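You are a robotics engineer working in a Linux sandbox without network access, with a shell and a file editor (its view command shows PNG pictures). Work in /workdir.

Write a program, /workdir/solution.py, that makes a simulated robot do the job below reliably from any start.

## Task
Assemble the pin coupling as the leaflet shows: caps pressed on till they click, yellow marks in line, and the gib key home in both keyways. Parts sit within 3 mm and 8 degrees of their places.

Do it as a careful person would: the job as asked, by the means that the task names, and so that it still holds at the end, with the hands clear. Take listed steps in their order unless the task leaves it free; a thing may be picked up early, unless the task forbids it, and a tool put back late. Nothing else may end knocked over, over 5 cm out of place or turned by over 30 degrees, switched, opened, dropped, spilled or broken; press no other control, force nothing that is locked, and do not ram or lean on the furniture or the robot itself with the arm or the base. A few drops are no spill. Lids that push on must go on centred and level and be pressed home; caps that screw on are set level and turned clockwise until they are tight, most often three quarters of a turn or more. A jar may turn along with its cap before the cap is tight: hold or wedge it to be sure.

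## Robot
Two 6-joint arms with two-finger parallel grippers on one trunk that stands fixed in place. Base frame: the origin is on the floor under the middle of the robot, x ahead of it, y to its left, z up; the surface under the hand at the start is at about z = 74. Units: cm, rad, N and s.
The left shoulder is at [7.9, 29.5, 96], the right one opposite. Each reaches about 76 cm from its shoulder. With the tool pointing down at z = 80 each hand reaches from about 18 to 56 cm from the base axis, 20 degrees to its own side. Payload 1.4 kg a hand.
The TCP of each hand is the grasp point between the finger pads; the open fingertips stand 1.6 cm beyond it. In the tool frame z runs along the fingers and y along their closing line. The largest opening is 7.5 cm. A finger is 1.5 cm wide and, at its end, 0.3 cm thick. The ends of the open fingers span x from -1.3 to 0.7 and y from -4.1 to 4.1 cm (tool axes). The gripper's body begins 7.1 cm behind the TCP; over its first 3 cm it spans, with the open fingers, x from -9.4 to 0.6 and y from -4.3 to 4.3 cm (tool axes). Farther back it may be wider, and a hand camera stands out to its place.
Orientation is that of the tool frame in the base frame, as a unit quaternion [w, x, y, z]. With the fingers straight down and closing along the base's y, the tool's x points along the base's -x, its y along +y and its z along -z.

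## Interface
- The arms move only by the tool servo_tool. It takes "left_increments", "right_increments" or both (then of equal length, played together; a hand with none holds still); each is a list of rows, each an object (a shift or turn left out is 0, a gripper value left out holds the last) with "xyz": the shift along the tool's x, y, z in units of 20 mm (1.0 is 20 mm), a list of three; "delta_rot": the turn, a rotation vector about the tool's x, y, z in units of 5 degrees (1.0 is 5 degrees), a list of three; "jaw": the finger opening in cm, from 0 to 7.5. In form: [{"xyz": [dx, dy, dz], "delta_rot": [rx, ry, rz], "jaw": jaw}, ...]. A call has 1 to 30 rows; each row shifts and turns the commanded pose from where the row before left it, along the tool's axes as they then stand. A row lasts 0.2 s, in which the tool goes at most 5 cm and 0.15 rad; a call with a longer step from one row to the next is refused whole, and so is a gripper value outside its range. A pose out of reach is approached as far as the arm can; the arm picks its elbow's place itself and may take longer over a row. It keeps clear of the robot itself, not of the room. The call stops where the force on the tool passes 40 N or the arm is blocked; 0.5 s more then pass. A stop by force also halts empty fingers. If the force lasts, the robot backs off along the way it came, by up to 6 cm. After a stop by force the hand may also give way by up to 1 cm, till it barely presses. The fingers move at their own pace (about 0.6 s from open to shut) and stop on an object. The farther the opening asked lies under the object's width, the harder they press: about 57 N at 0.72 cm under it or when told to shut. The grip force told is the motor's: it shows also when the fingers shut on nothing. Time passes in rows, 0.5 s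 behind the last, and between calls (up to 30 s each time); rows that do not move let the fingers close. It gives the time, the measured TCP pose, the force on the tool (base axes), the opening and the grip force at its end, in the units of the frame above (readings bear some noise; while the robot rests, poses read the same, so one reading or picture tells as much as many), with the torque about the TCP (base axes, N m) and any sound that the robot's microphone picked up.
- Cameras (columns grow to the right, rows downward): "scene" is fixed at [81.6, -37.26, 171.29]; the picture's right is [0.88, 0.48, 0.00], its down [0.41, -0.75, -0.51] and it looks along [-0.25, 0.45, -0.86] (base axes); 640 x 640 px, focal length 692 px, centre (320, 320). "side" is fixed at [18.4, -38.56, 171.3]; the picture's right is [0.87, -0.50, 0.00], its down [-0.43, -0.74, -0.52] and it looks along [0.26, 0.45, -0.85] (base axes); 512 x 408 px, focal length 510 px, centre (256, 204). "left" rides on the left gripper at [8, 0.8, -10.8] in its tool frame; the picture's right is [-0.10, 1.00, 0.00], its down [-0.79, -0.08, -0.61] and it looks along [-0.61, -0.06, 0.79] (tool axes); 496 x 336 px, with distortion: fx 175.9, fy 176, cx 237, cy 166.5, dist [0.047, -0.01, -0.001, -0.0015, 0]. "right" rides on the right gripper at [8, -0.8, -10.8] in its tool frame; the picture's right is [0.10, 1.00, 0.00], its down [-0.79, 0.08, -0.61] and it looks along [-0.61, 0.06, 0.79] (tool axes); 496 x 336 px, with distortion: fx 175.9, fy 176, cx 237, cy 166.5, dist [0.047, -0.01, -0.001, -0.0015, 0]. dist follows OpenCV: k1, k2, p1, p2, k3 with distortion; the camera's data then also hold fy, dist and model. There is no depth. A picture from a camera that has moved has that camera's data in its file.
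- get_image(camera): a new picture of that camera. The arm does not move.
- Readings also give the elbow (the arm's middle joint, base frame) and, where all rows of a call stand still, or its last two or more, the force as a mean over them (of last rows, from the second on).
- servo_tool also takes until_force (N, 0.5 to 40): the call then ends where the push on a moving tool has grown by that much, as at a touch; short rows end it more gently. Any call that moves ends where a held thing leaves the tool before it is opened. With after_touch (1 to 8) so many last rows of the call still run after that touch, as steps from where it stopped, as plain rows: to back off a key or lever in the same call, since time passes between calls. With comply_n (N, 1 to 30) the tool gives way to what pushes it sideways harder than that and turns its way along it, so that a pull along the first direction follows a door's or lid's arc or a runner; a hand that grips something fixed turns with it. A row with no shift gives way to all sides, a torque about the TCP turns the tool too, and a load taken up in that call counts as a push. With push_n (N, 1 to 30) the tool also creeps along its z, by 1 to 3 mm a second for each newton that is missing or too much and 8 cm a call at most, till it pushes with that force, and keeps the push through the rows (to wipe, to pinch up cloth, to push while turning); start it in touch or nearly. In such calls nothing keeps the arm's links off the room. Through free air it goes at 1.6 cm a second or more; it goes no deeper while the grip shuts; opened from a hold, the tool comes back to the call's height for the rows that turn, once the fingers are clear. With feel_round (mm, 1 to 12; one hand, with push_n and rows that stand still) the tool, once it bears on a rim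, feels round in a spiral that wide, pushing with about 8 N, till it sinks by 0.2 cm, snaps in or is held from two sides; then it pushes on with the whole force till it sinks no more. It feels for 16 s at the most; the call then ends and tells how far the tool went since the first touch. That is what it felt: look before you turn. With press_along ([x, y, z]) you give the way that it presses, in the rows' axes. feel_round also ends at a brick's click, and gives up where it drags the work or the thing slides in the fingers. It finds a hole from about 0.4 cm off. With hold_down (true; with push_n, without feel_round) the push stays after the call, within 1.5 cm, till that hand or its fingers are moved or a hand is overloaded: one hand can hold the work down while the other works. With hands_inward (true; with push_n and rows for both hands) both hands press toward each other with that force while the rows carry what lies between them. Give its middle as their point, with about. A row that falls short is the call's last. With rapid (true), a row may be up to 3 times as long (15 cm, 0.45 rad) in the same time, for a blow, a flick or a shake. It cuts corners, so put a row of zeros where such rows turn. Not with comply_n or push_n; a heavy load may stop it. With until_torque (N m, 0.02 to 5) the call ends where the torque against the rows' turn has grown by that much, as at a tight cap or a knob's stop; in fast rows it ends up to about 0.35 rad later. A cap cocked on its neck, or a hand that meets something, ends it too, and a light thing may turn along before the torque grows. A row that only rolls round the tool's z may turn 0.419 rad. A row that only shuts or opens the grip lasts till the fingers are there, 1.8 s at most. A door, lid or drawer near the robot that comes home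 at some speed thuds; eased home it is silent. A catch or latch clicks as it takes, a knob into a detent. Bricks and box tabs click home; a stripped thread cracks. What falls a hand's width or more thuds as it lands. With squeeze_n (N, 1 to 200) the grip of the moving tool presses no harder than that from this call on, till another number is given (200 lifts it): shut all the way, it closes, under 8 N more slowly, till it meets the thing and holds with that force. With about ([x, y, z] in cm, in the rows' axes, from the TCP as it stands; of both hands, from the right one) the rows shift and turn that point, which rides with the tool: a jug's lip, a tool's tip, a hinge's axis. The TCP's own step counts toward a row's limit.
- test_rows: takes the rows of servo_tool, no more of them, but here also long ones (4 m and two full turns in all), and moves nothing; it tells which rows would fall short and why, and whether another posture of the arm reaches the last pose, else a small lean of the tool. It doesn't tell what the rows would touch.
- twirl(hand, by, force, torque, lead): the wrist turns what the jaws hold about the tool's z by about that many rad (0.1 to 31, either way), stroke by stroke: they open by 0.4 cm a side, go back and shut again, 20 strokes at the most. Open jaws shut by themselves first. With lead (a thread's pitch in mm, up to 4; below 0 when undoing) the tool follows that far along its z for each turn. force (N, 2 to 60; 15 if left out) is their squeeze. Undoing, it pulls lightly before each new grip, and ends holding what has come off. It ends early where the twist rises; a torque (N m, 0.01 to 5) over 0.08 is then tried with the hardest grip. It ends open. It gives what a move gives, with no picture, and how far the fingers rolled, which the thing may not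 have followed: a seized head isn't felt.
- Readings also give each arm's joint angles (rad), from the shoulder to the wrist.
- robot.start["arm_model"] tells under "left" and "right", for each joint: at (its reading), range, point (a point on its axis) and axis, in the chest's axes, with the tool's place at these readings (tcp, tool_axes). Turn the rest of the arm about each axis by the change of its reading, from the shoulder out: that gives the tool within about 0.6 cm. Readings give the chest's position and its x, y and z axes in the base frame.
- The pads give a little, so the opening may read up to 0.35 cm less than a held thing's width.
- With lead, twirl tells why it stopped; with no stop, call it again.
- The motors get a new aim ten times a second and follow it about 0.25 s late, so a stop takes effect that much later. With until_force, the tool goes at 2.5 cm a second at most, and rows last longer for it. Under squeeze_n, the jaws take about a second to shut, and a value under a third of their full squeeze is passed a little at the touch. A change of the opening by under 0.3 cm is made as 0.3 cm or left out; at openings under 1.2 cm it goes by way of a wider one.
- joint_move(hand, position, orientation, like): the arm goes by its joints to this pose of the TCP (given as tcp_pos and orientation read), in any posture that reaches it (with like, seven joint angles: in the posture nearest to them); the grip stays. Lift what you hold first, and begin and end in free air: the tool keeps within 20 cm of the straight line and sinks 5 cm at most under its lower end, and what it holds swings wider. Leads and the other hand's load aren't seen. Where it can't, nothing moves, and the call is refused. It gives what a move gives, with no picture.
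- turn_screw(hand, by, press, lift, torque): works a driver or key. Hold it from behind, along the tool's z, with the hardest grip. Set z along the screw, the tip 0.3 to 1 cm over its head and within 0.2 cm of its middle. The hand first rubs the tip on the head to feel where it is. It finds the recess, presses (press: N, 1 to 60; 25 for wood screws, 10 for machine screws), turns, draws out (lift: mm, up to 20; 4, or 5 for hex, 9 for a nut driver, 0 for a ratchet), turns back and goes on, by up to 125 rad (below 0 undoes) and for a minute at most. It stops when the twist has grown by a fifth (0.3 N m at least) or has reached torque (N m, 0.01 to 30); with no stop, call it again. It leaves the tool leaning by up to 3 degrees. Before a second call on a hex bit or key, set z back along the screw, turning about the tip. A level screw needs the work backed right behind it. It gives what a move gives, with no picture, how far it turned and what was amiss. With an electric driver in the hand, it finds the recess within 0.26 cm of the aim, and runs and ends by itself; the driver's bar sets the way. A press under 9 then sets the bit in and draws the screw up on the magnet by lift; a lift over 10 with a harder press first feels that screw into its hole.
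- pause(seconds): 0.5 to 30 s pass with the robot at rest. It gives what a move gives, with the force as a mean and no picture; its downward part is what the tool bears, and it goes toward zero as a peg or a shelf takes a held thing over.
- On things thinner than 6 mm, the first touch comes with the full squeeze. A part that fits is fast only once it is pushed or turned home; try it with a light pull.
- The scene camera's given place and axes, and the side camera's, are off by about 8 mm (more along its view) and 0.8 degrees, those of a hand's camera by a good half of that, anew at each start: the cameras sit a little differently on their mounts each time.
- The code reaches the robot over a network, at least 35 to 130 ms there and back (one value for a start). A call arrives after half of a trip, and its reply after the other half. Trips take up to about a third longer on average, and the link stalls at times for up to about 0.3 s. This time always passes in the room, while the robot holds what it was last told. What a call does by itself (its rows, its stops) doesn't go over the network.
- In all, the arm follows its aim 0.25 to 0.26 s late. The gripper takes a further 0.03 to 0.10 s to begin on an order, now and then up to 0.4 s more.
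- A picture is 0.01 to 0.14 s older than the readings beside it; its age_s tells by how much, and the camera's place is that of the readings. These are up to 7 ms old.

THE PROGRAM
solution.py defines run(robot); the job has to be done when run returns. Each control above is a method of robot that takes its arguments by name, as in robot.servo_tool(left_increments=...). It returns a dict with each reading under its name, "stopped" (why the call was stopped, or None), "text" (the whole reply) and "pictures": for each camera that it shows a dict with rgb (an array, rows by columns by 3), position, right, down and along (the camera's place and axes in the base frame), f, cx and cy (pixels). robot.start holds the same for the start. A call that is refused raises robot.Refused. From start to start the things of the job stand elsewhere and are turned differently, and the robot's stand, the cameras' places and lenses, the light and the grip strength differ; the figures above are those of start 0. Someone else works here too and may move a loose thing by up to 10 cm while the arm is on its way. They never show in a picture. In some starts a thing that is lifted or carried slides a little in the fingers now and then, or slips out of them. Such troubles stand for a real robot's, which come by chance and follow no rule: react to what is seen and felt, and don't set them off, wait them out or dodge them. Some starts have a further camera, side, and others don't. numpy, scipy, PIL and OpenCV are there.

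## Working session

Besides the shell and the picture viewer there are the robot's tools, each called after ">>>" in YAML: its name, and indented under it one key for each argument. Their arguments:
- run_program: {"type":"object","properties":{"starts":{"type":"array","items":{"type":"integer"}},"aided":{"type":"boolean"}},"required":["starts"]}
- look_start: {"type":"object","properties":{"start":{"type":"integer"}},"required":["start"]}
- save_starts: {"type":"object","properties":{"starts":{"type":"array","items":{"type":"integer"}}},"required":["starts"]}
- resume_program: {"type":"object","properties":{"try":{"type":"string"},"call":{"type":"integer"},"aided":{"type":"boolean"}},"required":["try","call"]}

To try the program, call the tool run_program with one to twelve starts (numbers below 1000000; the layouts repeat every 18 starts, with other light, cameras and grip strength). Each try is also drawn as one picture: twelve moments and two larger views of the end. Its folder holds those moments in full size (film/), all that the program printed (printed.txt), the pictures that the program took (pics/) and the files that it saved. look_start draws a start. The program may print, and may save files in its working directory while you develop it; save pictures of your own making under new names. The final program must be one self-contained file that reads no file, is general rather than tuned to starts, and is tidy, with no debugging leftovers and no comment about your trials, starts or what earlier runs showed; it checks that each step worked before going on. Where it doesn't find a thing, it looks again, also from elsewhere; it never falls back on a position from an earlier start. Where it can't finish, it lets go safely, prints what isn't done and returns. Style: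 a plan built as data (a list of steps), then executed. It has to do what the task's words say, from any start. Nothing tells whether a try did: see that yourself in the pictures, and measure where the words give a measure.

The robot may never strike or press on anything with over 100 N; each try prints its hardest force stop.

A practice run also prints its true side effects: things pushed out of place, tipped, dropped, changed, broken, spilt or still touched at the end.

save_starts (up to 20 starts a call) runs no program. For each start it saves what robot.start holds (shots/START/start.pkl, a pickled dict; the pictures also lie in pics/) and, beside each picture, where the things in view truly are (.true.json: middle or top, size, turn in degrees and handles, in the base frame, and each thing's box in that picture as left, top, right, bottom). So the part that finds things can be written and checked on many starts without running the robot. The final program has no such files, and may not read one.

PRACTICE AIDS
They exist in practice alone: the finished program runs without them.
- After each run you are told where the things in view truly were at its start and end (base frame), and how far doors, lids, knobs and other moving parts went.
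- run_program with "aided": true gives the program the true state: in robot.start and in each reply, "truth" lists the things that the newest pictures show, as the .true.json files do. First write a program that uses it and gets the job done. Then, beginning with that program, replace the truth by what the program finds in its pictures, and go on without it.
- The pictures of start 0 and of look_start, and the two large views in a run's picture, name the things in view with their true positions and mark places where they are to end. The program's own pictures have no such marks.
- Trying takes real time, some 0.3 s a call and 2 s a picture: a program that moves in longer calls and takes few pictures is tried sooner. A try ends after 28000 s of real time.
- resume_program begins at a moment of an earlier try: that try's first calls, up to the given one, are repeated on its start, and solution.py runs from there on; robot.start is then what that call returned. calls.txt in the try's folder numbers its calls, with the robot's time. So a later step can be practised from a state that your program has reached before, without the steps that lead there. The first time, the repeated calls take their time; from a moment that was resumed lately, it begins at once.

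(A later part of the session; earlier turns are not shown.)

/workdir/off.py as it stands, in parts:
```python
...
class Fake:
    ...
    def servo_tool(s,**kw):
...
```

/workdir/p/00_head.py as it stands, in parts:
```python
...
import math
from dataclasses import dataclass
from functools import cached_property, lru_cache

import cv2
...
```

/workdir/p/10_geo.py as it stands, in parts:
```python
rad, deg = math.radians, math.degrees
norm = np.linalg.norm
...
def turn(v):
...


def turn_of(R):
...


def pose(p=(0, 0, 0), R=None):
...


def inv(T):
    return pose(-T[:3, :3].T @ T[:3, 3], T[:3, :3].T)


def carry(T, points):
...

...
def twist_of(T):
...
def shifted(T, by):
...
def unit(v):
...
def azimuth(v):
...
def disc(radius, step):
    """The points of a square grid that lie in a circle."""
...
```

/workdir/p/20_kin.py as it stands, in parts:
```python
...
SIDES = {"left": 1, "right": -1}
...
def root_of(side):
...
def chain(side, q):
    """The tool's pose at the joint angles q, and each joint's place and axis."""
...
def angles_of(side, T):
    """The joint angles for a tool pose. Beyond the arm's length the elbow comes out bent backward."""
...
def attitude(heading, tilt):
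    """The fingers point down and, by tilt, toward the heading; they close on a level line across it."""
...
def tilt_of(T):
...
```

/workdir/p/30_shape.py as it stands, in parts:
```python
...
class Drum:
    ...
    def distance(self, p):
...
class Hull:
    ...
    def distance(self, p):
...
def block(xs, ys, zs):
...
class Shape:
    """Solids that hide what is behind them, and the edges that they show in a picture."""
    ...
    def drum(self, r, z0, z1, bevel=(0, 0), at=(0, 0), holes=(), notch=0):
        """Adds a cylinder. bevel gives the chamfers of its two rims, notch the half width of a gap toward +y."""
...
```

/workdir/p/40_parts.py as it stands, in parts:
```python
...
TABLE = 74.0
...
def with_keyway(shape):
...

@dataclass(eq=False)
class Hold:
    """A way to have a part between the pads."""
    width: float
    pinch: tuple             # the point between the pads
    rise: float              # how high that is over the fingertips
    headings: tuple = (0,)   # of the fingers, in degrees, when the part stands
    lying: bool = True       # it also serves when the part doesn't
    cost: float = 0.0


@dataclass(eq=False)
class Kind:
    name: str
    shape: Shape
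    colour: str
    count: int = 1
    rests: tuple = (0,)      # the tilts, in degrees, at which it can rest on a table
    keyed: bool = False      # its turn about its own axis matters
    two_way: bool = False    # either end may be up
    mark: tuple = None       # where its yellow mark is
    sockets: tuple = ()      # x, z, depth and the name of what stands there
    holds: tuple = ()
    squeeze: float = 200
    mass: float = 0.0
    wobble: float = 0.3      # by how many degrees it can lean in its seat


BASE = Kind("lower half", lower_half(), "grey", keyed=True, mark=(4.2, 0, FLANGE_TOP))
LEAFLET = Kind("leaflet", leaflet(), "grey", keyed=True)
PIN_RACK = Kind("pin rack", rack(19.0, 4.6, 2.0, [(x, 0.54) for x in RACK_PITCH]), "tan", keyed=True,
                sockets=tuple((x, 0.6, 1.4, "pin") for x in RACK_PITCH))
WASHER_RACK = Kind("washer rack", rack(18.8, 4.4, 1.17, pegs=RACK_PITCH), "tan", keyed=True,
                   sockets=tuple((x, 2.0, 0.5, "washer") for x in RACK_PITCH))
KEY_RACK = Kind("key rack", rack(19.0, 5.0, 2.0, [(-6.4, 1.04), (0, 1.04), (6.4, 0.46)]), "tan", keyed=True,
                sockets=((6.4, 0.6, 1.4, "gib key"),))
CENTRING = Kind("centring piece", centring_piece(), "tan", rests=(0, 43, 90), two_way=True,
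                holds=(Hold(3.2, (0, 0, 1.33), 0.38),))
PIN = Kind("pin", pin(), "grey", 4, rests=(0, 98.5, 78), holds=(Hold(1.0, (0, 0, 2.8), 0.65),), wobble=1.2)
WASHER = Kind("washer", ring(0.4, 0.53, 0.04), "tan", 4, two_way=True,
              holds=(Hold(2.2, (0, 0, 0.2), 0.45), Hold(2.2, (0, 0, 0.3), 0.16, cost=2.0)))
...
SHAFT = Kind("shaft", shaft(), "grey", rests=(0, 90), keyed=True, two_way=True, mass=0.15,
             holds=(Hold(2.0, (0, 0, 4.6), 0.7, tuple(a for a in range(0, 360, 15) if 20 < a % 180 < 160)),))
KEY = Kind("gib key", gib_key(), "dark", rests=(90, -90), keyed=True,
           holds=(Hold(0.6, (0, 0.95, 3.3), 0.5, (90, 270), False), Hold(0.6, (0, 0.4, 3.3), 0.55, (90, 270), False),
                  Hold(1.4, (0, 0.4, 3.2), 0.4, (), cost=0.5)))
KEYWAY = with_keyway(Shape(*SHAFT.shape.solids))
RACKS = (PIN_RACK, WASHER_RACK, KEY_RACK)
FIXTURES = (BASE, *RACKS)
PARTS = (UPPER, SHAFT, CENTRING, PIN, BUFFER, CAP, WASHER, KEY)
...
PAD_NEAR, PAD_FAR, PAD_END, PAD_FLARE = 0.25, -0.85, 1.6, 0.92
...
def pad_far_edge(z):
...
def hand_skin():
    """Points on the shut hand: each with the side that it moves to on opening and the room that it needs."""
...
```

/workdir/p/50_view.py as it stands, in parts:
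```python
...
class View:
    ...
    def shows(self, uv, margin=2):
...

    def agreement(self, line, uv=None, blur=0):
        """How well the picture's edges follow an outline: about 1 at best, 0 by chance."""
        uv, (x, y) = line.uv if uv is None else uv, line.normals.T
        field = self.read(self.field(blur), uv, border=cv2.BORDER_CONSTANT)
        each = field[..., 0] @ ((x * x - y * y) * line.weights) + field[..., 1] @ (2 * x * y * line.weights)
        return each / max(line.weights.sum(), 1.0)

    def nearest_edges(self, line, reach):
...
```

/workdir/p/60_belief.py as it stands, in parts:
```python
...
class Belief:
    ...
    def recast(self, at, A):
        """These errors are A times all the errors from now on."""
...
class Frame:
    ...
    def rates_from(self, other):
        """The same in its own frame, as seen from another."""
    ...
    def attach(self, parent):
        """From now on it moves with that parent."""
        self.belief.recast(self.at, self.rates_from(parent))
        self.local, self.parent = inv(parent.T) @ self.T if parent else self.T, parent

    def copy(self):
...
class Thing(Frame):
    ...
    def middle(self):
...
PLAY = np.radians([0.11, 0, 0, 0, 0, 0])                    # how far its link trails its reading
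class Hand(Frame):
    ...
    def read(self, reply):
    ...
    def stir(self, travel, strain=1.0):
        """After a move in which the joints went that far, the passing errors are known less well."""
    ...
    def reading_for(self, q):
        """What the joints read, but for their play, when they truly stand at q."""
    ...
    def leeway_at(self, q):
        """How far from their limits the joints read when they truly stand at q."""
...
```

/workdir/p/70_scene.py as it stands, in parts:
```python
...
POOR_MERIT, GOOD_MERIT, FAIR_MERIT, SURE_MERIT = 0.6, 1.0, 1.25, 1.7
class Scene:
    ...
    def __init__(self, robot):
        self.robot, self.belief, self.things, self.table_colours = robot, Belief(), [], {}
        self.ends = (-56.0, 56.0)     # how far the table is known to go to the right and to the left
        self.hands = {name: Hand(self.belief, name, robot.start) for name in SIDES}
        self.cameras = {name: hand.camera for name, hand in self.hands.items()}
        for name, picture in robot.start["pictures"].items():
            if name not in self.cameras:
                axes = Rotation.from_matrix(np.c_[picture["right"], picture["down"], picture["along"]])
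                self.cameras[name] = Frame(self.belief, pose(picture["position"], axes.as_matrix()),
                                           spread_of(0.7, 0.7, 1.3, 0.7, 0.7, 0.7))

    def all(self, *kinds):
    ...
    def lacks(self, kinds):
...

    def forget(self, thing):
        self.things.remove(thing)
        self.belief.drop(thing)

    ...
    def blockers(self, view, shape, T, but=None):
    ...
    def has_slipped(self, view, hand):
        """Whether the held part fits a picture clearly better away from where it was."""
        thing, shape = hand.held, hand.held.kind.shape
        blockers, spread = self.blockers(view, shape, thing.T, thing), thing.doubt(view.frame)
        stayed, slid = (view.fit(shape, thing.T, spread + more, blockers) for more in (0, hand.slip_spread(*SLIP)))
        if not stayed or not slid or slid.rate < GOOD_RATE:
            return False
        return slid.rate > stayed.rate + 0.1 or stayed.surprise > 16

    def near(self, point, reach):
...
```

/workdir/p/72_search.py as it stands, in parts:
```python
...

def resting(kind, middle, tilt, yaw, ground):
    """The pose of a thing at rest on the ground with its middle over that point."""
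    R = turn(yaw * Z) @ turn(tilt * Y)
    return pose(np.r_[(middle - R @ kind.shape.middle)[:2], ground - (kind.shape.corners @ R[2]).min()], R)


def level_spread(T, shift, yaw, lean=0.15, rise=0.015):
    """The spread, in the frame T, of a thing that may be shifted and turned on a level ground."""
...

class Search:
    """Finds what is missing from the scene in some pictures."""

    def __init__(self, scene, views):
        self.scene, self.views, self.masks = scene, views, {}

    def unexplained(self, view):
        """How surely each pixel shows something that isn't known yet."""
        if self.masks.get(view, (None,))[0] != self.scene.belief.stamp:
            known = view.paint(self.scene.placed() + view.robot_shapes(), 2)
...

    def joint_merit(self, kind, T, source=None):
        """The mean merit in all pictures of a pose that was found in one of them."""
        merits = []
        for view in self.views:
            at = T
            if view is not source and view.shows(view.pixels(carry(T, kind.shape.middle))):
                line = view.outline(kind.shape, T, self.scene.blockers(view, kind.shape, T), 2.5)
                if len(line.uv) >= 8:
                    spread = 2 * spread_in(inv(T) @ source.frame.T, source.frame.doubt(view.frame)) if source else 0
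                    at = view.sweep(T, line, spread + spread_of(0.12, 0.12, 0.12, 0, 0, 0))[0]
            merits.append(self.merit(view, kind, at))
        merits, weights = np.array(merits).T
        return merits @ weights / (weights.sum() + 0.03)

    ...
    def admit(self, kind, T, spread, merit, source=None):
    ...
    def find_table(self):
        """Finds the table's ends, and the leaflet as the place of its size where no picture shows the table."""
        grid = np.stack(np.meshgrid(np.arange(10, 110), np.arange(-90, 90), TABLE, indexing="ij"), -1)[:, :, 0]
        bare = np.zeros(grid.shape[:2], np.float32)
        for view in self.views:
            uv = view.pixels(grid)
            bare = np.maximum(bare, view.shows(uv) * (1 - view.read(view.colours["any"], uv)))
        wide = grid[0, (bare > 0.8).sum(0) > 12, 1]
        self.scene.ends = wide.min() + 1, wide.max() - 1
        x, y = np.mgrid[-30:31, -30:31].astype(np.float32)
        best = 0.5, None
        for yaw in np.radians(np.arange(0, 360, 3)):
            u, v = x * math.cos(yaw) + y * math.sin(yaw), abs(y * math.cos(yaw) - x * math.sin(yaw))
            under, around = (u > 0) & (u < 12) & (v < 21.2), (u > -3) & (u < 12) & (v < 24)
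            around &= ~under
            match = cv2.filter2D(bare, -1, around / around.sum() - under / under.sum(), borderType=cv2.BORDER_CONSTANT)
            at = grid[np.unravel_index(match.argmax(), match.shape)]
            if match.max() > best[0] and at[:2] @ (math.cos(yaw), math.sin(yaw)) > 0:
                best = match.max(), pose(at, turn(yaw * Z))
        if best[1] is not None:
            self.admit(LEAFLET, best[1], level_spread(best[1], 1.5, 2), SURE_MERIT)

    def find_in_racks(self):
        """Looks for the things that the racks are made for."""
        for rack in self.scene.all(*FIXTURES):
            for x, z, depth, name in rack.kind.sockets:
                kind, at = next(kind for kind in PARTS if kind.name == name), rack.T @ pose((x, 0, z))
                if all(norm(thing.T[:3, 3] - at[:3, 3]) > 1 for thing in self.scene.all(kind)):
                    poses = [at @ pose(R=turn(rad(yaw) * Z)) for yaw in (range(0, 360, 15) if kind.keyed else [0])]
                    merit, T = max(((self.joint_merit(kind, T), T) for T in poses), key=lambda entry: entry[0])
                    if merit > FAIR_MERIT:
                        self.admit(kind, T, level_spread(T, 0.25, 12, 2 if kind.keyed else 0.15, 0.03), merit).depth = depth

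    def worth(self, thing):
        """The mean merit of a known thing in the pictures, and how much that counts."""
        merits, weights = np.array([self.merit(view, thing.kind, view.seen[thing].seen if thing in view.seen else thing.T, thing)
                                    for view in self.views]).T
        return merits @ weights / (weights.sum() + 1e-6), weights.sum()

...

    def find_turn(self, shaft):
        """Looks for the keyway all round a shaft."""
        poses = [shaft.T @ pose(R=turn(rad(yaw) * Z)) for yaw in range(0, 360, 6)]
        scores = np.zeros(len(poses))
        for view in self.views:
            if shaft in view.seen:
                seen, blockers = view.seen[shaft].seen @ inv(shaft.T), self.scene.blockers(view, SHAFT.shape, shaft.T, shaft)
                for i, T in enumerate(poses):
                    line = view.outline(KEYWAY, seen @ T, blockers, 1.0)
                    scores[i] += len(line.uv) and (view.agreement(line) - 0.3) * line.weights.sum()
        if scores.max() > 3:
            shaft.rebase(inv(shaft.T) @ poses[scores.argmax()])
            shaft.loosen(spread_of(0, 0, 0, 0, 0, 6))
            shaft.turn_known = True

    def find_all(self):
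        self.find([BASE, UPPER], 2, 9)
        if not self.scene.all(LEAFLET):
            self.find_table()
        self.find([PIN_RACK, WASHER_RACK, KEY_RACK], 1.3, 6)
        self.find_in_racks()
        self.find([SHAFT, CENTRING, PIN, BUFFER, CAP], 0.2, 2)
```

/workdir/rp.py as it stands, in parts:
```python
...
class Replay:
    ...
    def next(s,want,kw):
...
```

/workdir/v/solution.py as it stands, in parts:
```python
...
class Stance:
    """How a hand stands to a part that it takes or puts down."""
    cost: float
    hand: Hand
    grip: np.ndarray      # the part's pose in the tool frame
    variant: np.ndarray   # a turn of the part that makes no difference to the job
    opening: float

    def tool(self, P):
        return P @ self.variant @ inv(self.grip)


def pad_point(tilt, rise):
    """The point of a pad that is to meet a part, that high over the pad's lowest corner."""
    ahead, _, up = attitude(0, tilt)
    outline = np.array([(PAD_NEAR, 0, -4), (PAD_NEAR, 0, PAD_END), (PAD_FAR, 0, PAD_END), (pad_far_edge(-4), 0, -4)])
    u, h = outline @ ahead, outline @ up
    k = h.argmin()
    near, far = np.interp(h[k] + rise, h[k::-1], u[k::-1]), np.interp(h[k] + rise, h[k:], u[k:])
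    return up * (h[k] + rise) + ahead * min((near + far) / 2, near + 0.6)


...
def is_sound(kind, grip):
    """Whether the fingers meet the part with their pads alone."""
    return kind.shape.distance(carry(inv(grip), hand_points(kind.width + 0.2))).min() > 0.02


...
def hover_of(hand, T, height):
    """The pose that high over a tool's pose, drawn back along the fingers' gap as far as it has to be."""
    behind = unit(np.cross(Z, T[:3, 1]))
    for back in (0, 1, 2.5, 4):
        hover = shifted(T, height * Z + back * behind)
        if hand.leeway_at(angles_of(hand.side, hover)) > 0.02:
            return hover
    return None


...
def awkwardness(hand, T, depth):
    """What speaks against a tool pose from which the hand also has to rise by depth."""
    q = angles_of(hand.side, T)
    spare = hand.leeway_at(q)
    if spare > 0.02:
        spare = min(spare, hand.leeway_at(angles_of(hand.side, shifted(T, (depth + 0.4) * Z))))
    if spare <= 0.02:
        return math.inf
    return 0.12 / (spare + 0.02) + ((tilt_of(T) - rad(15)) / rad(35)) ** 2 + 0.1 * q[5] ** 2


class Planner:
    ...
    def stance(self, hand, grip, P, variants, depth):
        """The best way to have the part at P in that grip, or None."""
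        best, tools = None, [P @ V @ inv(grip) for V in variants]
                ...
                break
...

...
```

```bash
cd /workdir && python3 - <<'E'
import re
def sub(path,a,b,n=1):
    s=open(path).read(); assert s.count(a)>=1,(path,a); open(path,'w').write(s.replace(a,b) if n==0 else s.replace(a,b,n))
P='p/40_parts.py'
sub(P,'sockets: tuple = ()      # x, z, depth and the name of what stands there','sockets: tuple = ()      # x, z, depth and the names of what can stand there')
sub(P,'(x, 0.6, 1.4, "pin")','(x, 0.6, 1.4, ("pin", "gib key"))')
sub(P,'(x, 2.0, 0.5, "washer")','(x, 2.0, 0.5, ("washer",))')
sub(P,'(6.4, 0.6, 1.4, "gib key")','(6.4, 0.6, 1.4, ("gib key",))')
sub(P,'KEYWAY = with_keyway(Shape(*SHAFT.shape.solids))\n','KEYWAY, PLAIN_SHAFT = with_keyway(Shape(*SHAFT.shape.solids)), Shape().drum(1.0, 0, 6.2, (0.08, 0.08))\n')
P='p/10_geo.py'
sub(P,'def inv(T):','def spun(angle):\n    return pose(R=turn(angle * Z))\n\n\ndef inv(T):')
P='p/50_view.py'
sub(P,'''    def agreement(self, line, uv=None, blur=0):
        """How well the picture's edges follow an outline: about 1 at best, 0 by chance."""
        uv, (x, y) = line.uv if uv is None else uv, line.normals.T
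        field = self.read(self.field(blur), uv, border=cv2.BORDER_CONSTANT)
        each = field[..., 0] @ ((x * x - y * y) * line.weights) + field[..., 1] @ (2 * x * y * line.weights)
        return each / max(line.weights.sum(), 1.0)
''','''    def support(self, line, uv=None, blur=0):
        """How well the picture's edges follow an outline at each of its points: about 1 at best, 0 by chance."""
        field = self.read(self.field(blur), line.uv if uv is None else uv, border=cv2.BORDER_CONSTANT)
        x, y = line.normals.T.astype(np.float32)
        return field[..., 0] * (x * x - y * y) + field[..., 1] * (2 * x * y)

    def agreement(self, line, uv=None, blur=0):
        return self.support(line, uv, blur) @ line.weights / max(line.weights.sum(), 1.0)
''')
P='p/60_belief.py'
sub(P,'''        self.belief.recast(self.at, self.rates_from(parent))
        self.local, self.parent = inv(parent.T) @ self.T if parent else self.T, parent
''','''        self.belief.recast(self.at, self.rates_from(parent))
        self.local, self.parent = inv(parent.T) @ self.T if parent else self.T, parent
''')
P='p/70_scene.py'
sub(P,'''        self.ends = (-56.0, 56.0)     # how far the table is known to go to the right and to the left
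''','''        self.ends = (-56.0, 56.0)     # how far the table is known to go to the right and to the left
        self.bare = np.zeros((0, 3))  # points at which the table's top was seen
''')
sub(P,'''    def forget(self, thing):
        self.things.remove(thing)
''','''    def on(self, thing):
        return [other for other in self.things if other.parent is thing]

    def forget(self, thing):
        for other in self.on(thing):
            other.attach(None)
        self.things.remove(thing)
''')
sub(P,'''        return slid.rate > stayed.rate + 0.1 or stayed.surprise > 16
''','''        if view.frame is hand.camera:
            return slid.rate > stayed.rate + 0.12 or (stayed.surprise > 20 and slid.rate > stayed.rate + 0.03)
        return slid.rate > stayed.rate + 0.22
''')
P='p/72_search.py'
sub(P,'def joint_merit(self, kind, T, source=None):','def joint_merit(self, kind, T, source=None, but=None):')
sub(P,'line = view.outline(kind.shape, T, self.scene.blockers(view, kind.shape, T), 2.5)\n                if len(line.uv) >= 8:','line = view.outline(kind.shape, T, self.scene.blockers(view, kind.shape, T, but), 2.5)\n                if len(line.uv) >= 8:')
sub(P,'merits.append(self.merit(view, kind, at))','merits.append(self.merit(view, kind, at, but))')
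sub(P,'''        self.scene.ends = wide.min() + 1, wide.max() - 1
''','''        self.scene.ends, self.scene.bare = (wide.min() + 1, wide.max() - 1), grid[bare > 0.8]
''')
s=open(P).read()
a=s.index('    def find_in_racks'); b=s.index('    def worth(')
s=s[:a]+'''    def find_in_racks(self):
        """Looks for the things that can stand in the racks."""
        for kind in PARTS:
            for seat in sockets_for(self.scene, kind):
                if self.scene.lacks([kind]):
                    poses = [seat.T @ spun(rad(yaw)) for yaw in (range(0, 360, 15) if kind.keyed else [0])]
                    merit, T = max(((self.joint_merit(kind, T), T) for T in poses), key=lambda entry: entry[0])
                    if merit > FAIR_MERIT:
                        self.admit(kind, T, level_spread(T, 0.25, 12, 2 if kind.keyed else 0.15, 0.03), merit).depth = seat.depth

'''+s[b:]
a=s.index('    def find_turn'); b=s.index('    def find_all')
s=s[:a]+s[b:]
s=s.replace('''class Search:
''','''@dataclass(eq=False)
class Seat:
    """A place for a part: a pose in a parent frame."""
    parent: Frame
    local: np.ndarray
    rims: tuple = ()       # how high over its place the part is at each rim that it passes on its way in
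    bite: float = 0.0      # and when it has caught, so that it may be pressed
    force: float = 0.0     # with which it has to be pressed home
    clicks: bool = False

    @property
    def T(self):
        return self.parent.T @ self.local if self.parent else self.local

    @property
    def depth(self):
        return max(self.rims, default=0.0)

    def over(self, height):
        return self.T @ pose(height * Z) if self.rims else shifted(self.T, height * Z)


def sockets_for(scene, kind, but=None):
    """The free places in the racks where such a part can stand."""
    seats = [Seat(rack, pose((x, 0, z)), (depth,), depth - 0.3)
             for rack in scene.all(*RACKS) for x, z, depth, names in rack.kind.sockets if kind.name in names]
    return [seat for seat in seats if set(scene.near(carry(seat.T, kind.shape.middle), 1.5)) <= {but}]


def keyway_scores(view, shaft, blockers):
    """For each of the TURNS of a shaft that was fitted in a picture, how much of its keyway then shows."""
    T = view.seen[shaft].seen
    T = T @ spun(-azimuth(T[:3, 0]))
    plain, scores = view.outline(PLAIN_SHAFT, T, blockers, 0.7), np.zeros(len(TURNS))
    top = plain.points[:, 2] > 6.1
    for i, angle in enumerate(TURNS if top.sum() >= 8 else ()):
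        line = view.outline(KEYWAY, T @ spun(angle), blockers, 0.8)
        if len(line.uv):
            own = ((cdist(line.uv, plain.uv) > 1.5) | (abs(line.normals @ plain.normals.T) < 0.8)).all(1)
            scores[i] = 0.8 * (view.support(line) - 0.25) @ (own * np.where(line.points[:, 2] > 6.19, 1, 0.1))
        rim, gap = view.support(plain)[top], unit(plain.points[top, :2]) @ spun(angle)[:2, 1] > 0.955
        scores[i] += 0.7 * (rim.mean() - rim[gap]).sum()
    return scores


class Search:
''')
s=s.replace('''def resting(kind''','''TURNS = np.radians(np.arange(0, 360, 4))


def resting(kind''')
open(P,'w').write(s)
E
cat > p/74_room.py <<'E'


# ---------------------------------------------------------------- room to move in

STAND = Shape(block((-20, 16.5), (-44, 44), (0, 86)), block((-20, 11), (-36, 36), (0, 130)))
ARM_GAP = 5.0       # between the balls of the two arms
TRAVEL_GAP = 1.5    # round a travelling hand
SAFE_HEIGHT = TABLE + 8.5     # over all loose things, wherever they may be


class Room:
    """What the hands have to keep clear of, as it stands now."""

    def __init__(self, scene, but=None):
        placed = [(STAND, pose())] + [(thing.kind.shape, thing.T) for thing in scene.things
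                                      if thing is not but and thing.state != "held"]
        self.shapes = [(shape, inv(T)) for shape, T in placed]
        self.middles = np.array([carry(T, shape.middle) for shape, T in placed])
        self.radii = np.array([shape.radius for shape, _ in placed])
        self.right_end, self.left_end = scene.ends

    def gap(self, points, need):
        """The least room to spare, up to 3 cm, round points that each need some."""
        _, y, z = points.T
        gap = min(3.0, (np.minimum(z - TABLE, np.minimum(self.left_end - y, y - self.right_end)) - need).min())
        near = cdist(self.middles, points) < self.radii[:, None] + need + gap
        for i in np.flatnonzero(near.any(1)):
            shape, back = self.shapes[i]
            gap = min(gap, (shape.distance(carry(back, points[near[i]])) - (need + 0 * y)[near[i]]).min())
        return gap

    def hand_gap(self, T, width):
        return self.gap(carry(T, hand_points(width)), hand_skin()[:, 4])


def hand_points(width):
    return hand_skin()[:, :3] + np.outer(hand_skin()[:, 3] * width / 2, Y)


def balls_gap(ours, theirs):
    return min((cdist(a[:, :3], b[:, :3]) - a[:, 3:] - b[:, 3]).min() for a, b in zip(ours, theirs))


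def balls_at(hand, *poses):
    return np.concatenate([hand.balls(angles_of(hand.side, T)) for T in poses], axis=1)


def straight(side, start, end, step):
    """The joint angles along a straight move."""
    shift, spin = end[:3, 3] - start[:3, 3], turn_of(start[:3, :3].T @ end[:3, :3])
    n = max(1, math.ceil(norm(shift) / step), math.ceil(norm(spin) / 0.1))
    return [angles_of(side, pose(start[:3, 3] + s * shift, start[:3, :3] @ turn(s * spin))) for s in np.arange(1, n + 1) / n]


def raised(hand, T, height):
    """A pose lifted to at least that height, and drawn toward the shoulder as far as it then has to be."""
    inward = unit((root_of(hand.side) - T[:3, 3]) * (1, 1, 0))
    for back in (0, 1, 2, 4, 7, 11, -3, -6) if height > T[2, 3] else ():
        lifted = shifted(T, (height - T[2, 3]) * Z + back * inward)
        if hand.leeway_at(angles_of(hand.side, lifted)) > 0.02:
            return lifted
    return raised(hand, T, height - 2) if height > T[2, 3] else T


def paced(side, corners):
    """A way through joint angles, its corners rounded and cut into rows that start and end gently."""
    corners = [q for a, b in zip(corners, corners[1:]) for q in np.linspace(a, b, 4)[:-1]] + [corners[-1]]
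    for _ in range(2):
        corners = [corners[0]] + [a + s * (b - a) for a, b in zip(corners, corners[1:]) for s in (0.25, 0.75)] + [corners[-1]]
    poses = [chain(side, q)[0] for q in corners]
    steps = [twist_of(inv(a) @ b) for a, b in zip(poses, poses[1:])]
    gone = np.cumsum([0] + [max(norm(d[:3]) / 3.6, norm(d[3:]) / 0.12) + 1e-6 for d in steps])
    pace = np.cumsum([0.5] + [1] * max(0, math.ceil(gone[-1] - 1.4)) + [0.6, 0.3])
    return list(np.array([np.interp(pace * gone[-1] / pace[-1], gone, q) for q in np.transpose(corners)]).T)


def parks_of(side):
    """Poses in which a hand waits, ever farther out of the other's way."""
    return [pose(root_of(side) + reach * spun(rad(swing * side))[:3, 0] + 3 * Z, attitude(rad(swing * side), rad(tilt)))
            for reach, swing, tilt in ((27, 6, 10), (21, 15, 0), (22, 35, 0), (22, 60, 0))]


def detours(hand, goal):
    """Ever longer lists of joint angles by which a hand may go to a pose."""
    held = carry(hand.held.local, hand.held.kind.shape.corners) if hand.held else np.zeros((0, 3))
    below = [(np.vstack([held, PAD_END * Z]) @ -T[2, :3]).max() for T in (hand.T, goal)]
    far, top = norm((goal - hand.T)[:2, 3]) > 5, max(hand.T[2, 3], goal[2, 3])

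    def ends(height):
        return [angles_of(hand.side, raised(hand, T, max(height, far * (SAFE_HEIGHT + hang)))) for T, hang in zip((hand.T, goal), below)]

    for height in (0, top + 2, top + 5, top + 9, top + 14):
        yield ends(height)
    first, last = ends(top + 5)
    for park in parks_of(hand.side)[:2]:
        yield [first, angles_of(hand.side, park), last]
    for aside in np.random.default_rng(0).normal(0, (0.5, 0.4, 0.4, 0.4, 0.1, 0.4), (16, 6)):
        if hand.leeway_at((first + last) / 2 + aside) > 0.05:
            yield [first, (first + last) / 2 + aside, last]


def find_way(room, hand, other, goal, width):
    """Rows of joint angles that take a hand to a pose clear of everything, or None."""
    balls, start, end = other.balls(), hand.true_q, angles_of(hand.side, goal)

    def room_at(q):
        T = chain(hand.side, q)[0]
        gap = room.hand_gap(T, width)
        if hand.held:
            gap = min(gap, room.gap(carry(T @ hand.held.local, hand.held.kind.shape.skin), 0.0))
        return gap, T[:3, 3]

    ends, apart = [room_at(start), room_at(end)], min(ARM_GAP, balls_gap(hand.balls(), balls)) - 0.5

    def is_clear(q):
        if balls_gap(hand.balls(q), balls) < apart:
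            return False
        gap, p = room_at(q)
        return gap > min([TRAVEL_GAP] + [gap_there - 0.1 + 0.15 * norm(p - there) for gap_there, there in ends])

    for vias in detours(hand, goal) if is_clear(end) else ():
        way = paced(hand.side, [start, *vias, end])
        if all(is_clear(q) for a, b in zip([start] + way, way) for q in ((a + b) / 2, b)):
            return way
    return None
E
cat > p/76_grips.py <<'E'


# ---------------------------------------------------------------- choosing grips

TILTS = np.radians([-32, -25, -15, -5, 5, 15, 25, 33, 40, 46, 52, 58])
SPINS = [spun(rad(angle)) for angle in range(0, 360, 15)]
KEY_SPINS = [spun(rad(angle)) for angle in range(-45, 46, 15)]     # closing fingers turn the key in a round hole
MARGINS = {0.7: 0.0, 0.45: 0.3, 0.25: 1.0}     # room between an open finger and the part, and its cost
REGRIP_COST = 4.0


@dataclass(eq=False)
class Grip:
    hold: Hold
    local: np.ndarray     # the part's pose in the tool frame


@dataclass(eq=False)
class Stance:
    """How a hand stands to a part that it takes or puts down."""
    cost: float
    hand: Hand
    grip: Grip
    variant: np.ndarray   # a turn of the part that makes no difference to the job
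    opening: float
    lift: float           # how much higher the part and the open fingers are free

    def tool(self, P):
        return P @ self.variant @ inv(self.grip.local)


@dataclass
class Route:
    """A grip for a part and the seat that it takes the part to, with the cost of the whole way."""
    cost: float = math.inf
    pick: Stance = None
    seat: Seat = None


def pad_point(tilt, rise):
    """The point of a pad that is to meet a part, that high over the pad's lowest corner."""
    ahead, _, up = attitude(0, tilt)
    outline = np.array([(PAD_NEAR, 0, -4), (PAD_NEAR, 0, PAD_END), (PAD_FAR, 0, PAD_END), (pad_far_edge(-4), 0, -4)])
    u, h = outline @ ahead, outline @ up
    k = h.argmin()
    near, far = np.interp(h[k] + rise, h[k::-1], u[k::-1]), np.interp(h[k] + rise, h[k:], u[k:])
    return up * (h[k] + rise) + ahead * min((near + far) / 2, near + 0.6)


def pinching(point, heading, tilt, rise):
    R = attitude(heading, tilt)
    return pose(point - R @ pad_point(tilt, rise), R)


def fingertips(T):
    """The height of the fingers' lowest corner."""
    return carry(T, [(PAD_NEAR, 0, PAD_END), (PAD_FAR, 0, PAD_END)])[:, 2].min()


def variants_of(kind):
    return [pose()] if kind.keyed else SPINS


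def is_upright(P):
    return P[2, 2] > math.cos(rad(20))


def is_sound(kind, grip):
    """Whether the fingers meet the part with their pads alone."""
    return kind.shape.distance(carry(inv(grip.local), hand_points(grip.hold.width + 0.2))).min() > 0.02


@lru_cache(maxsize=20)
def upright_grips(kind):
    grips = [Grip(hold, inv(pinching(hold.pinch, rad(heading), tilt, hold.rise)))
             for hold in kind.holds for heading in hold.headings for tilt in TILTS]
    return [grip for grip in grips if is_sound(kind, grip)]


def lying_grips(kind, P):
    """The grips for a part that doesn't stand, each with the end of it that is to come up."""
    ground, grips = carry(P, kind.shape.corners)[:, 2].min(), []
    ends = [pose()] + [pose(2 * kind.shape.middle[2] * Z, turn(math.pi * Y))] * kind.two_way
    headings = azimuth(P[:3, 2]) + np.radians([0, 180] if P[2, 2] > -0.9 else np.arange(0, 360, 30))
    for hold, V in product([hold for hold in kind.holds if hold.lying], ends):
        point = carry(P @ V, hold.pinch)
        rises = {min(rise, point[2] - ground - 0.14) for rise in (0.65, 0.4)}
        grips += [(Grip(hold, inv(pinching(point, heading, tilt, rise)) @ P @ V), [V])
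                  for heading, tilt, rise in product(headings, TILTS, rises)]
    return [(grip, variants) for grip, variants in grips if is_sound(kind, grip)]


def hover_of(hand, T, height):
    """The pose that high over a tool's pose, drawn back along the fingers' gap as far as it has to be."""
    behind = unit(np.cross(Z, T[:3, 1]))
    hovers = [shifted(T, height * Z + back * behind) for back in (0, 1, 2.5, 4)]
    return next((hover for hover in hovers if hand.leeway_at(angles_of(hand.side, hover)) > 0.02), hovers[0])


def awkwardness(hand, T, depth):
    """What speaks against a tool pose from which the hand also has to rise by depth."""
    q = angles_of(hand.side, T)
    spare = hand.leeway_at(q)
    if spare > 0.02:
        spare = min(spare, hand.leeway_at(angles_of(hand.side, shifted(T, (depth + 0.4) * Z))))
    if spare <= 0.02:
        return math.inf
    return 0.12 / (spare + 0.02) + ((tilt_of(T) - rad(15)) / rad(35)) ** 2 + 0.1 * q[5] ** 2


class Planner:
    """Finds how to bring one part to a seat: at once, or by way of places where it is gripped anew."""

    def __init__(self, scene, thing, daring=0.0):
        self.scene, self.thing, self.kind, self.room = scene, thing, thing.kind, Room(scene, thing)
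        self.daring = daring     # how much of the room that is kept round the hand may be used up

    def stance(self, hand, grip, P, variants, depth):
        """The best way to have the part at P in that grip, or None."""
        best, tools = None, [P @ V @ inv(grip.local) for V in variants]
        wider = [2.2 * abs(V[1, 0]) * (self.kind is KEY) for V in variants]
        costs = [awkwardness(hand, T, depth) + grip.hold.cost + more for T, more in zip(tools, wider)]
        for i in np.argsort(costs):
            if costs[i] >= (best.cost if best else math.inf):
                break
            lift = max(depth, carry(P, self.kind.shape.corners)[:, 2].max() - fingertips(tools[i])) + 1.2
            hover = hover_of(hand, tools[i], lift)
            for margin, cost in MARGINS.items() if hand.leeway_at(angles_of(hand.side, hover)) > 0.02 else ():
                opening = grip.hold.width + 2 * margin + wider[i]
                gap = self.room.hand_gap(tools[i], opening)
                if gap > -self.daring and all(self.room.hand_gap(T, opening) > -self.daring for T in (hover, (hover + tools[i]) / 2)):
                    cost += costs[i] + 4 * max(0.25 - gap, 0)
                    if not best or cost < best.cost:
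                        best = Stance(cost, hand, grip, variants[i], opening, lift)
                    break
        return best

    def picks(self, P, depth, variants=None):
        """The ways to take the part from a pose, the best first."""
        if is_upright(P):
            grips = [(grip, variants or variants_of(self.kind)) for grip in upright_grips(self.kind)]
        else:
            grips = lying_grips(self.kind, P)
        stances = [self.stance(hand, grip, P, variants, depth) for hand in self.scene.hands.values() for grip, variants in grips]
        return sorted(filter(None, stances), key=lambda stance: stance.cost)

    def put(self, hand, grip, seat):
        return self.stance(hand, grip, seat.T, variants_of(self.kind), seat.depth)

    def leg(self, picks, seat, limit=math.inf):
        """The best route to a seat with one of some grips; it has no grip if none costs less than the limit."""
        best = Route()
        for pick in picks:
            if pick.cost >= min(best.cost, limit):
                break
            put = self.put(pick.hand, pick.grip, seat)
            if put and pick.cost + put.cost < min(best.cost, limit):
                best = Route(pick.cost + put.cost, pick, seat)
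        return best

    @cached_property
    def free_spots(self):
        """Points on the table with room for the part, those that both hands reach best first."""
        around = disc(max(self.kind.shape.radius + 2, 4), 0.5)
        around, spots = np.c_[around, np.full(len(around), 0.7)], []
        grid = [np.array([x, y, TABLE]) for x in range(24, 62, 2) for y in range(-40, 41, 2)]
        for p in sorted(grid, key=lambda p: sum((norm(p - root_of(side)) - 42) ** 2 for side in SIDES.values())):
            if (len(spots) < 12 and all(norm(p - q) > 7 for q in spots)
                    and (norm(self.scene.bare - p, axis=1) < 4).sum() > 40 and self.room.gap(p + around, 0.0) > 0.1):
                spots.append(p)
        return spots

    def stands(self):
        """Places where the part can stand for a while, the safest first."""
        places = sockets_for(self.scene, self.kind, self.thing)
        if 0 in self.kind.rests:
            places += [Seat(None, pose(p)) for p in self.free_spots]
        return [replace(seat, local=seat.local @ V) for seat in places for V in (SPINS[::2] if self.kind.keyed else [pose()])]

    def beds(self):
        """Places where it can lie."""
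        return [Seat(None, resting(self.kind, p, rad(tilt), rad(yaw), TABLE))
                for p in self.free_spots for tilt in self.kind.rests if 0 < abs(tilt) < 180 for yaw in range(0, 360, 30)]

    def by_stand(self, picks, seat, best):
        """The best route to a seat by way of a stand, unless another one is better."""
        lasts = self.picks(seat.T, seat.depth)[:40]
        for stand in self.stands():
            extra = REGRIP_COST + 4 * (self.kind is PIN and not stand.rims)
            extra += self.leg(lasts, stand, best.cost - extra - picks[0].cost).cost
            first = self.leg(picks[:40], stand, best.cost - extra)
            if first.pick:
                best = replace(first, cost=first.cost + extra)
        return best

    def to_stand(self, picks):
        """A route that brings a lying part to stand, if need be after laying it down elsewhere."""
        stands = self.stands()
        best = min([Route()] + [self.leg(picks, stand) for stand in stands], key=lambda route: route.cost)
        firsts = () if best.pick else sorted((self.leg(picks, bed) for bed in self.beds()), key=lambda route: route.cost)
        for first in [route for route in firsts if route.pick]:
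            seconds = self.picks(first.seat.T, 0.0)
            if any(self.leg(seconds, stand).pick for stand in stands):
                return first
        return best

    def route(self, seat):
        thing, best = self.thing, Route()
        picks = self.picks(thing.T, thing.depth, KEY_SPINS if self.kind is KEY and thing.depth < 2 else None)
        if picks and thing.turn_known:
            best = self.leg(picks, seat)
            if best.cost > REGRIP_COST + 2:
                best = self.by_stand(picks, seat, best)
        return self.to_stand(picks) if picks and not best.pick and not is_upright(thing.T) else best
E
cat > p/80_motion.py <<'E'


# ---------------------------------------------------------------- moving

TAKE_UP = rad(0.03)       # a joint's play is taken up for a move longer than this
LEAST_TURN = rad(1.2)     # the wrist's friction swallows a smaller turn
STIFFNESS = 13.0          # N for each cm that the hand is pushed up from its aim
TOUCH_FORCE = 8.0


class Trouble(Exception):
    """A step didn't go as it should."""


def rows_through(poses):
    """The rows of servo_tool that lead from the first of some poses through the others."""
    rows = []
    for a, b in zip(poses, poses[1:]):
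        step = twist_of(inv(a) @ b)
        n = math.ceil(max(norm(step[:3]) / 4.8, norm(step[3:]) / 0.145, 0.1))
        rows += [{"xyz": (turn(-i * step[3:] / n) @ step[:3] / n / 2).tolist(),
                  "delta_rot": (np.degrees(step[3:]) / n / 5).tolist()} for i in range(n)]
    return rows


def trailing(play, readings):
    """The joints' play after they have gone through some readings."""
    for step in np.diff(readings, axis=0):
        play = np.clip(play + step, -PLAY, PLAY)
    return play


def steadied(hand, T, point):
    """A tool pose with the hand's present turn if that is too near to mend; a point in its frame keeps its place."""
    R = hand.T[:3, :3]
    return T if norm(turn_of(R.T @ T[:3, :3])) > LEAST_TURN else pose(carry(T, point) - R @ point, R)


class Motion:
    """Moves the hands to true poses, making up for the arms' errors and play."""

    def __init__(self, robot, scene):
        self.robot, self.scene, self.clicks = robot, scene, 0

    def other(self, hand):
        return next(other for other in self.scene.hands.values() if other is not hand)

    def call(self, hand, rows, **options):
        """Plays some rows and takes in the readings. Returns whether it went unstopped."""
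        before = hand.q
        try:
            reply = self.robot.servo_tool(**{hand.name + "_increments": rows}, **options)
        except self.robot.Refused as refusal:
            raise Trouble(f"a move was refused: {refusal}") from None
        for each in self.scene.hands.values():
            each.read(reply)
        self.clicks += any(sound in str(reply.get("heard")) for sound in ("snap", "click"))
        hand.play = trailing(hand.play, [before, hand.q])
        hand.stir(hand.q - before, 3 if reply["stopped"] or "push_n" in options else 1)
        if hand.held and not hand.grips(hand.hold):
            self.scene.lose(hand.held)
            name, hand.held = hand.held.kind.name, None
            raise Trouble(f"the {name} left the fingers")
        return not reply["stopped"]

    def play(self, hand, way, jaw=None, **options):
        """Takes a hand through true joint angles. Returns whether it got there."""
        readings, q, play, first_play = [hand.q], hand.true_q, hand.play, hand.play
        for target in way:
            play, q = np.where(abs(target - q) > TAKE_UP, np.sign(target - q) * PLAY, play), target
            readings.append(hand.reading_for(target) + play)
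        rows = rows_through([chain(hand.side, reading)[0] for reading in readings])
        if jaw is not None:
            rows[0]["jaw"] = float(min(jaw, 7.5))
        if not all(self.call(hand, rows[at:at + 30], **options) for at in range(0, len(rows), 30)):
            return False
        hand.play = trailing(first_play, readings[:-1] + [hand.q])
        return norm((chain(hand.side, readings[-1])[0] - hand.T)[:3, 3] - (chain(hand.side, hand.q)[0] - hand.T)[:3, 3]) < 1.5

    def jaw(self, hand, width, **options):
        self.call(hand, [{"jaw": float(min(width, 7.5))}], **options)

    def line(self, hand, *poses, step=1.0, **options):
        """Goes straight from pose to pose."""
        way = [q for a, b in zip((hand.T, *poses), poses) for q in straight(hand.side, a, b, step)]
        if min(hand.leeway_at(q) for q in way) < -0.08:
            raise Trouble(f"the {hand.name} hand can't reach that far")
        return self.play(hand, way, **options)

    def lower(self, hand, T, force, step=0.3, up=Z):
        """Goes level to over a pose and then down to it, unless it touches something first."""
        return self.line(hand, shifted(T, up * (up @ (hand.T - T)[:3, 3])), T, step=step, until_force=force)

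    def rise(self, hand, free, height, up=Z):
        """Draws the hand straight up until it is free, and on to a height; a load on it swallows part of a lift."""
        clear, goal = shifted(hand.T, free * up), hover_of(hand, hand.T, height)
        for _ in range(3):
            self.line(hand, *[clear] * bool(hand.T[2, 3] < clear[2, 3]), goal, step=0.7)
            if hand.T[2, 3] > goal[2, 3] - 0.5:
                return

    def press(self, hand, force, idle, up, **options):
        """Pushes down with a force and takes the load off again; idle is the force that reads without any."""
        self.call(hand, [{"xyz": [0, 0, 0]}] * 5, push_n=force, press_along=(-up @ hand.T[:3, :3]).tolist(), **options)
        load = (hand.force - idle) @ up
        if load > 4:
            self.line(hand, shifted(hand.T, (load - 2) / STIFFNESS * up))

    def travel(self, hand, T, then=None, jaw=None):
        """Goes to a pose by a clear way. The other hand makes room there, and at the pose that comes then."""
        other, needed = self.other(hand), balls_at(hand, T, T if then is None else then)
        for attempt in range(4):
            if attempt or balls_gap(other.balls(), needed) < ARM_GAP:
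                if not self.park(other, needed) or attempt > 1:
                    self.park(hand)
                    self.park(other, needed)
            way = find_way(Room(self.scene), hand, other, T, max(hand.width, jaw or 0))
            if way and self.play(hand, way, jaw):
                return
        raise Trouble(f"no way for the {hand.name} hand")

    def park(self, hand, needed=None):
        """Draws a hand back, as far as it takes to leave free the balls that the other arm needs."""
        room = Room(self.scene)
        for T in parks_of(hand.side):
            if room.hand_gap(T, hand.width) > 1 and (needed is None or balls_gap(balls_at(hand, T), needed) > ARM_GAP):
                if norm((hand.T - T)[:3, 3]) < 2:
                    return True
                way = find_way(room, hand, self.other(hand), T, hand.width)
                if way:
                    return self.play(hand, way)
        return False

    def park_both(self):
        """Returns whether both hands are drawn back."""
        left, right = self.scene.hands.values()
        return (self.park(left) & self.park(right)) or (self.park(left) & self.park(right))
E
python3 - <<'E'
def sub(path,a,b):
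    s=open(path).read(); assert a in s,(path,a); open(path,'w').write(s.replace(a,b,1))
sub('/workdir/p/80_motion.py','''        return norm((chain(hand.side, readings[-1])[0] - hand.T)[:3, 3] - (chain(hand.side, hand.q)[0] - hand.T)[:3, 3]) < 1.5
''','''        self.scene.belief.stamp += 1
        return norm((chain(hand.side, way[-1])[0] - hand.T)[:3, 3]) < 1.5
''')
sub('/workdir/p/00_head.py','from dataclasses import dataclass\nfrom functools import cached_property, lru_cache\n','from dataclasses import dataclass, replace\nfrom functools import cached_property, lru_cache\nfrom itertools import product\n')
E
```

```text
(no output)
```

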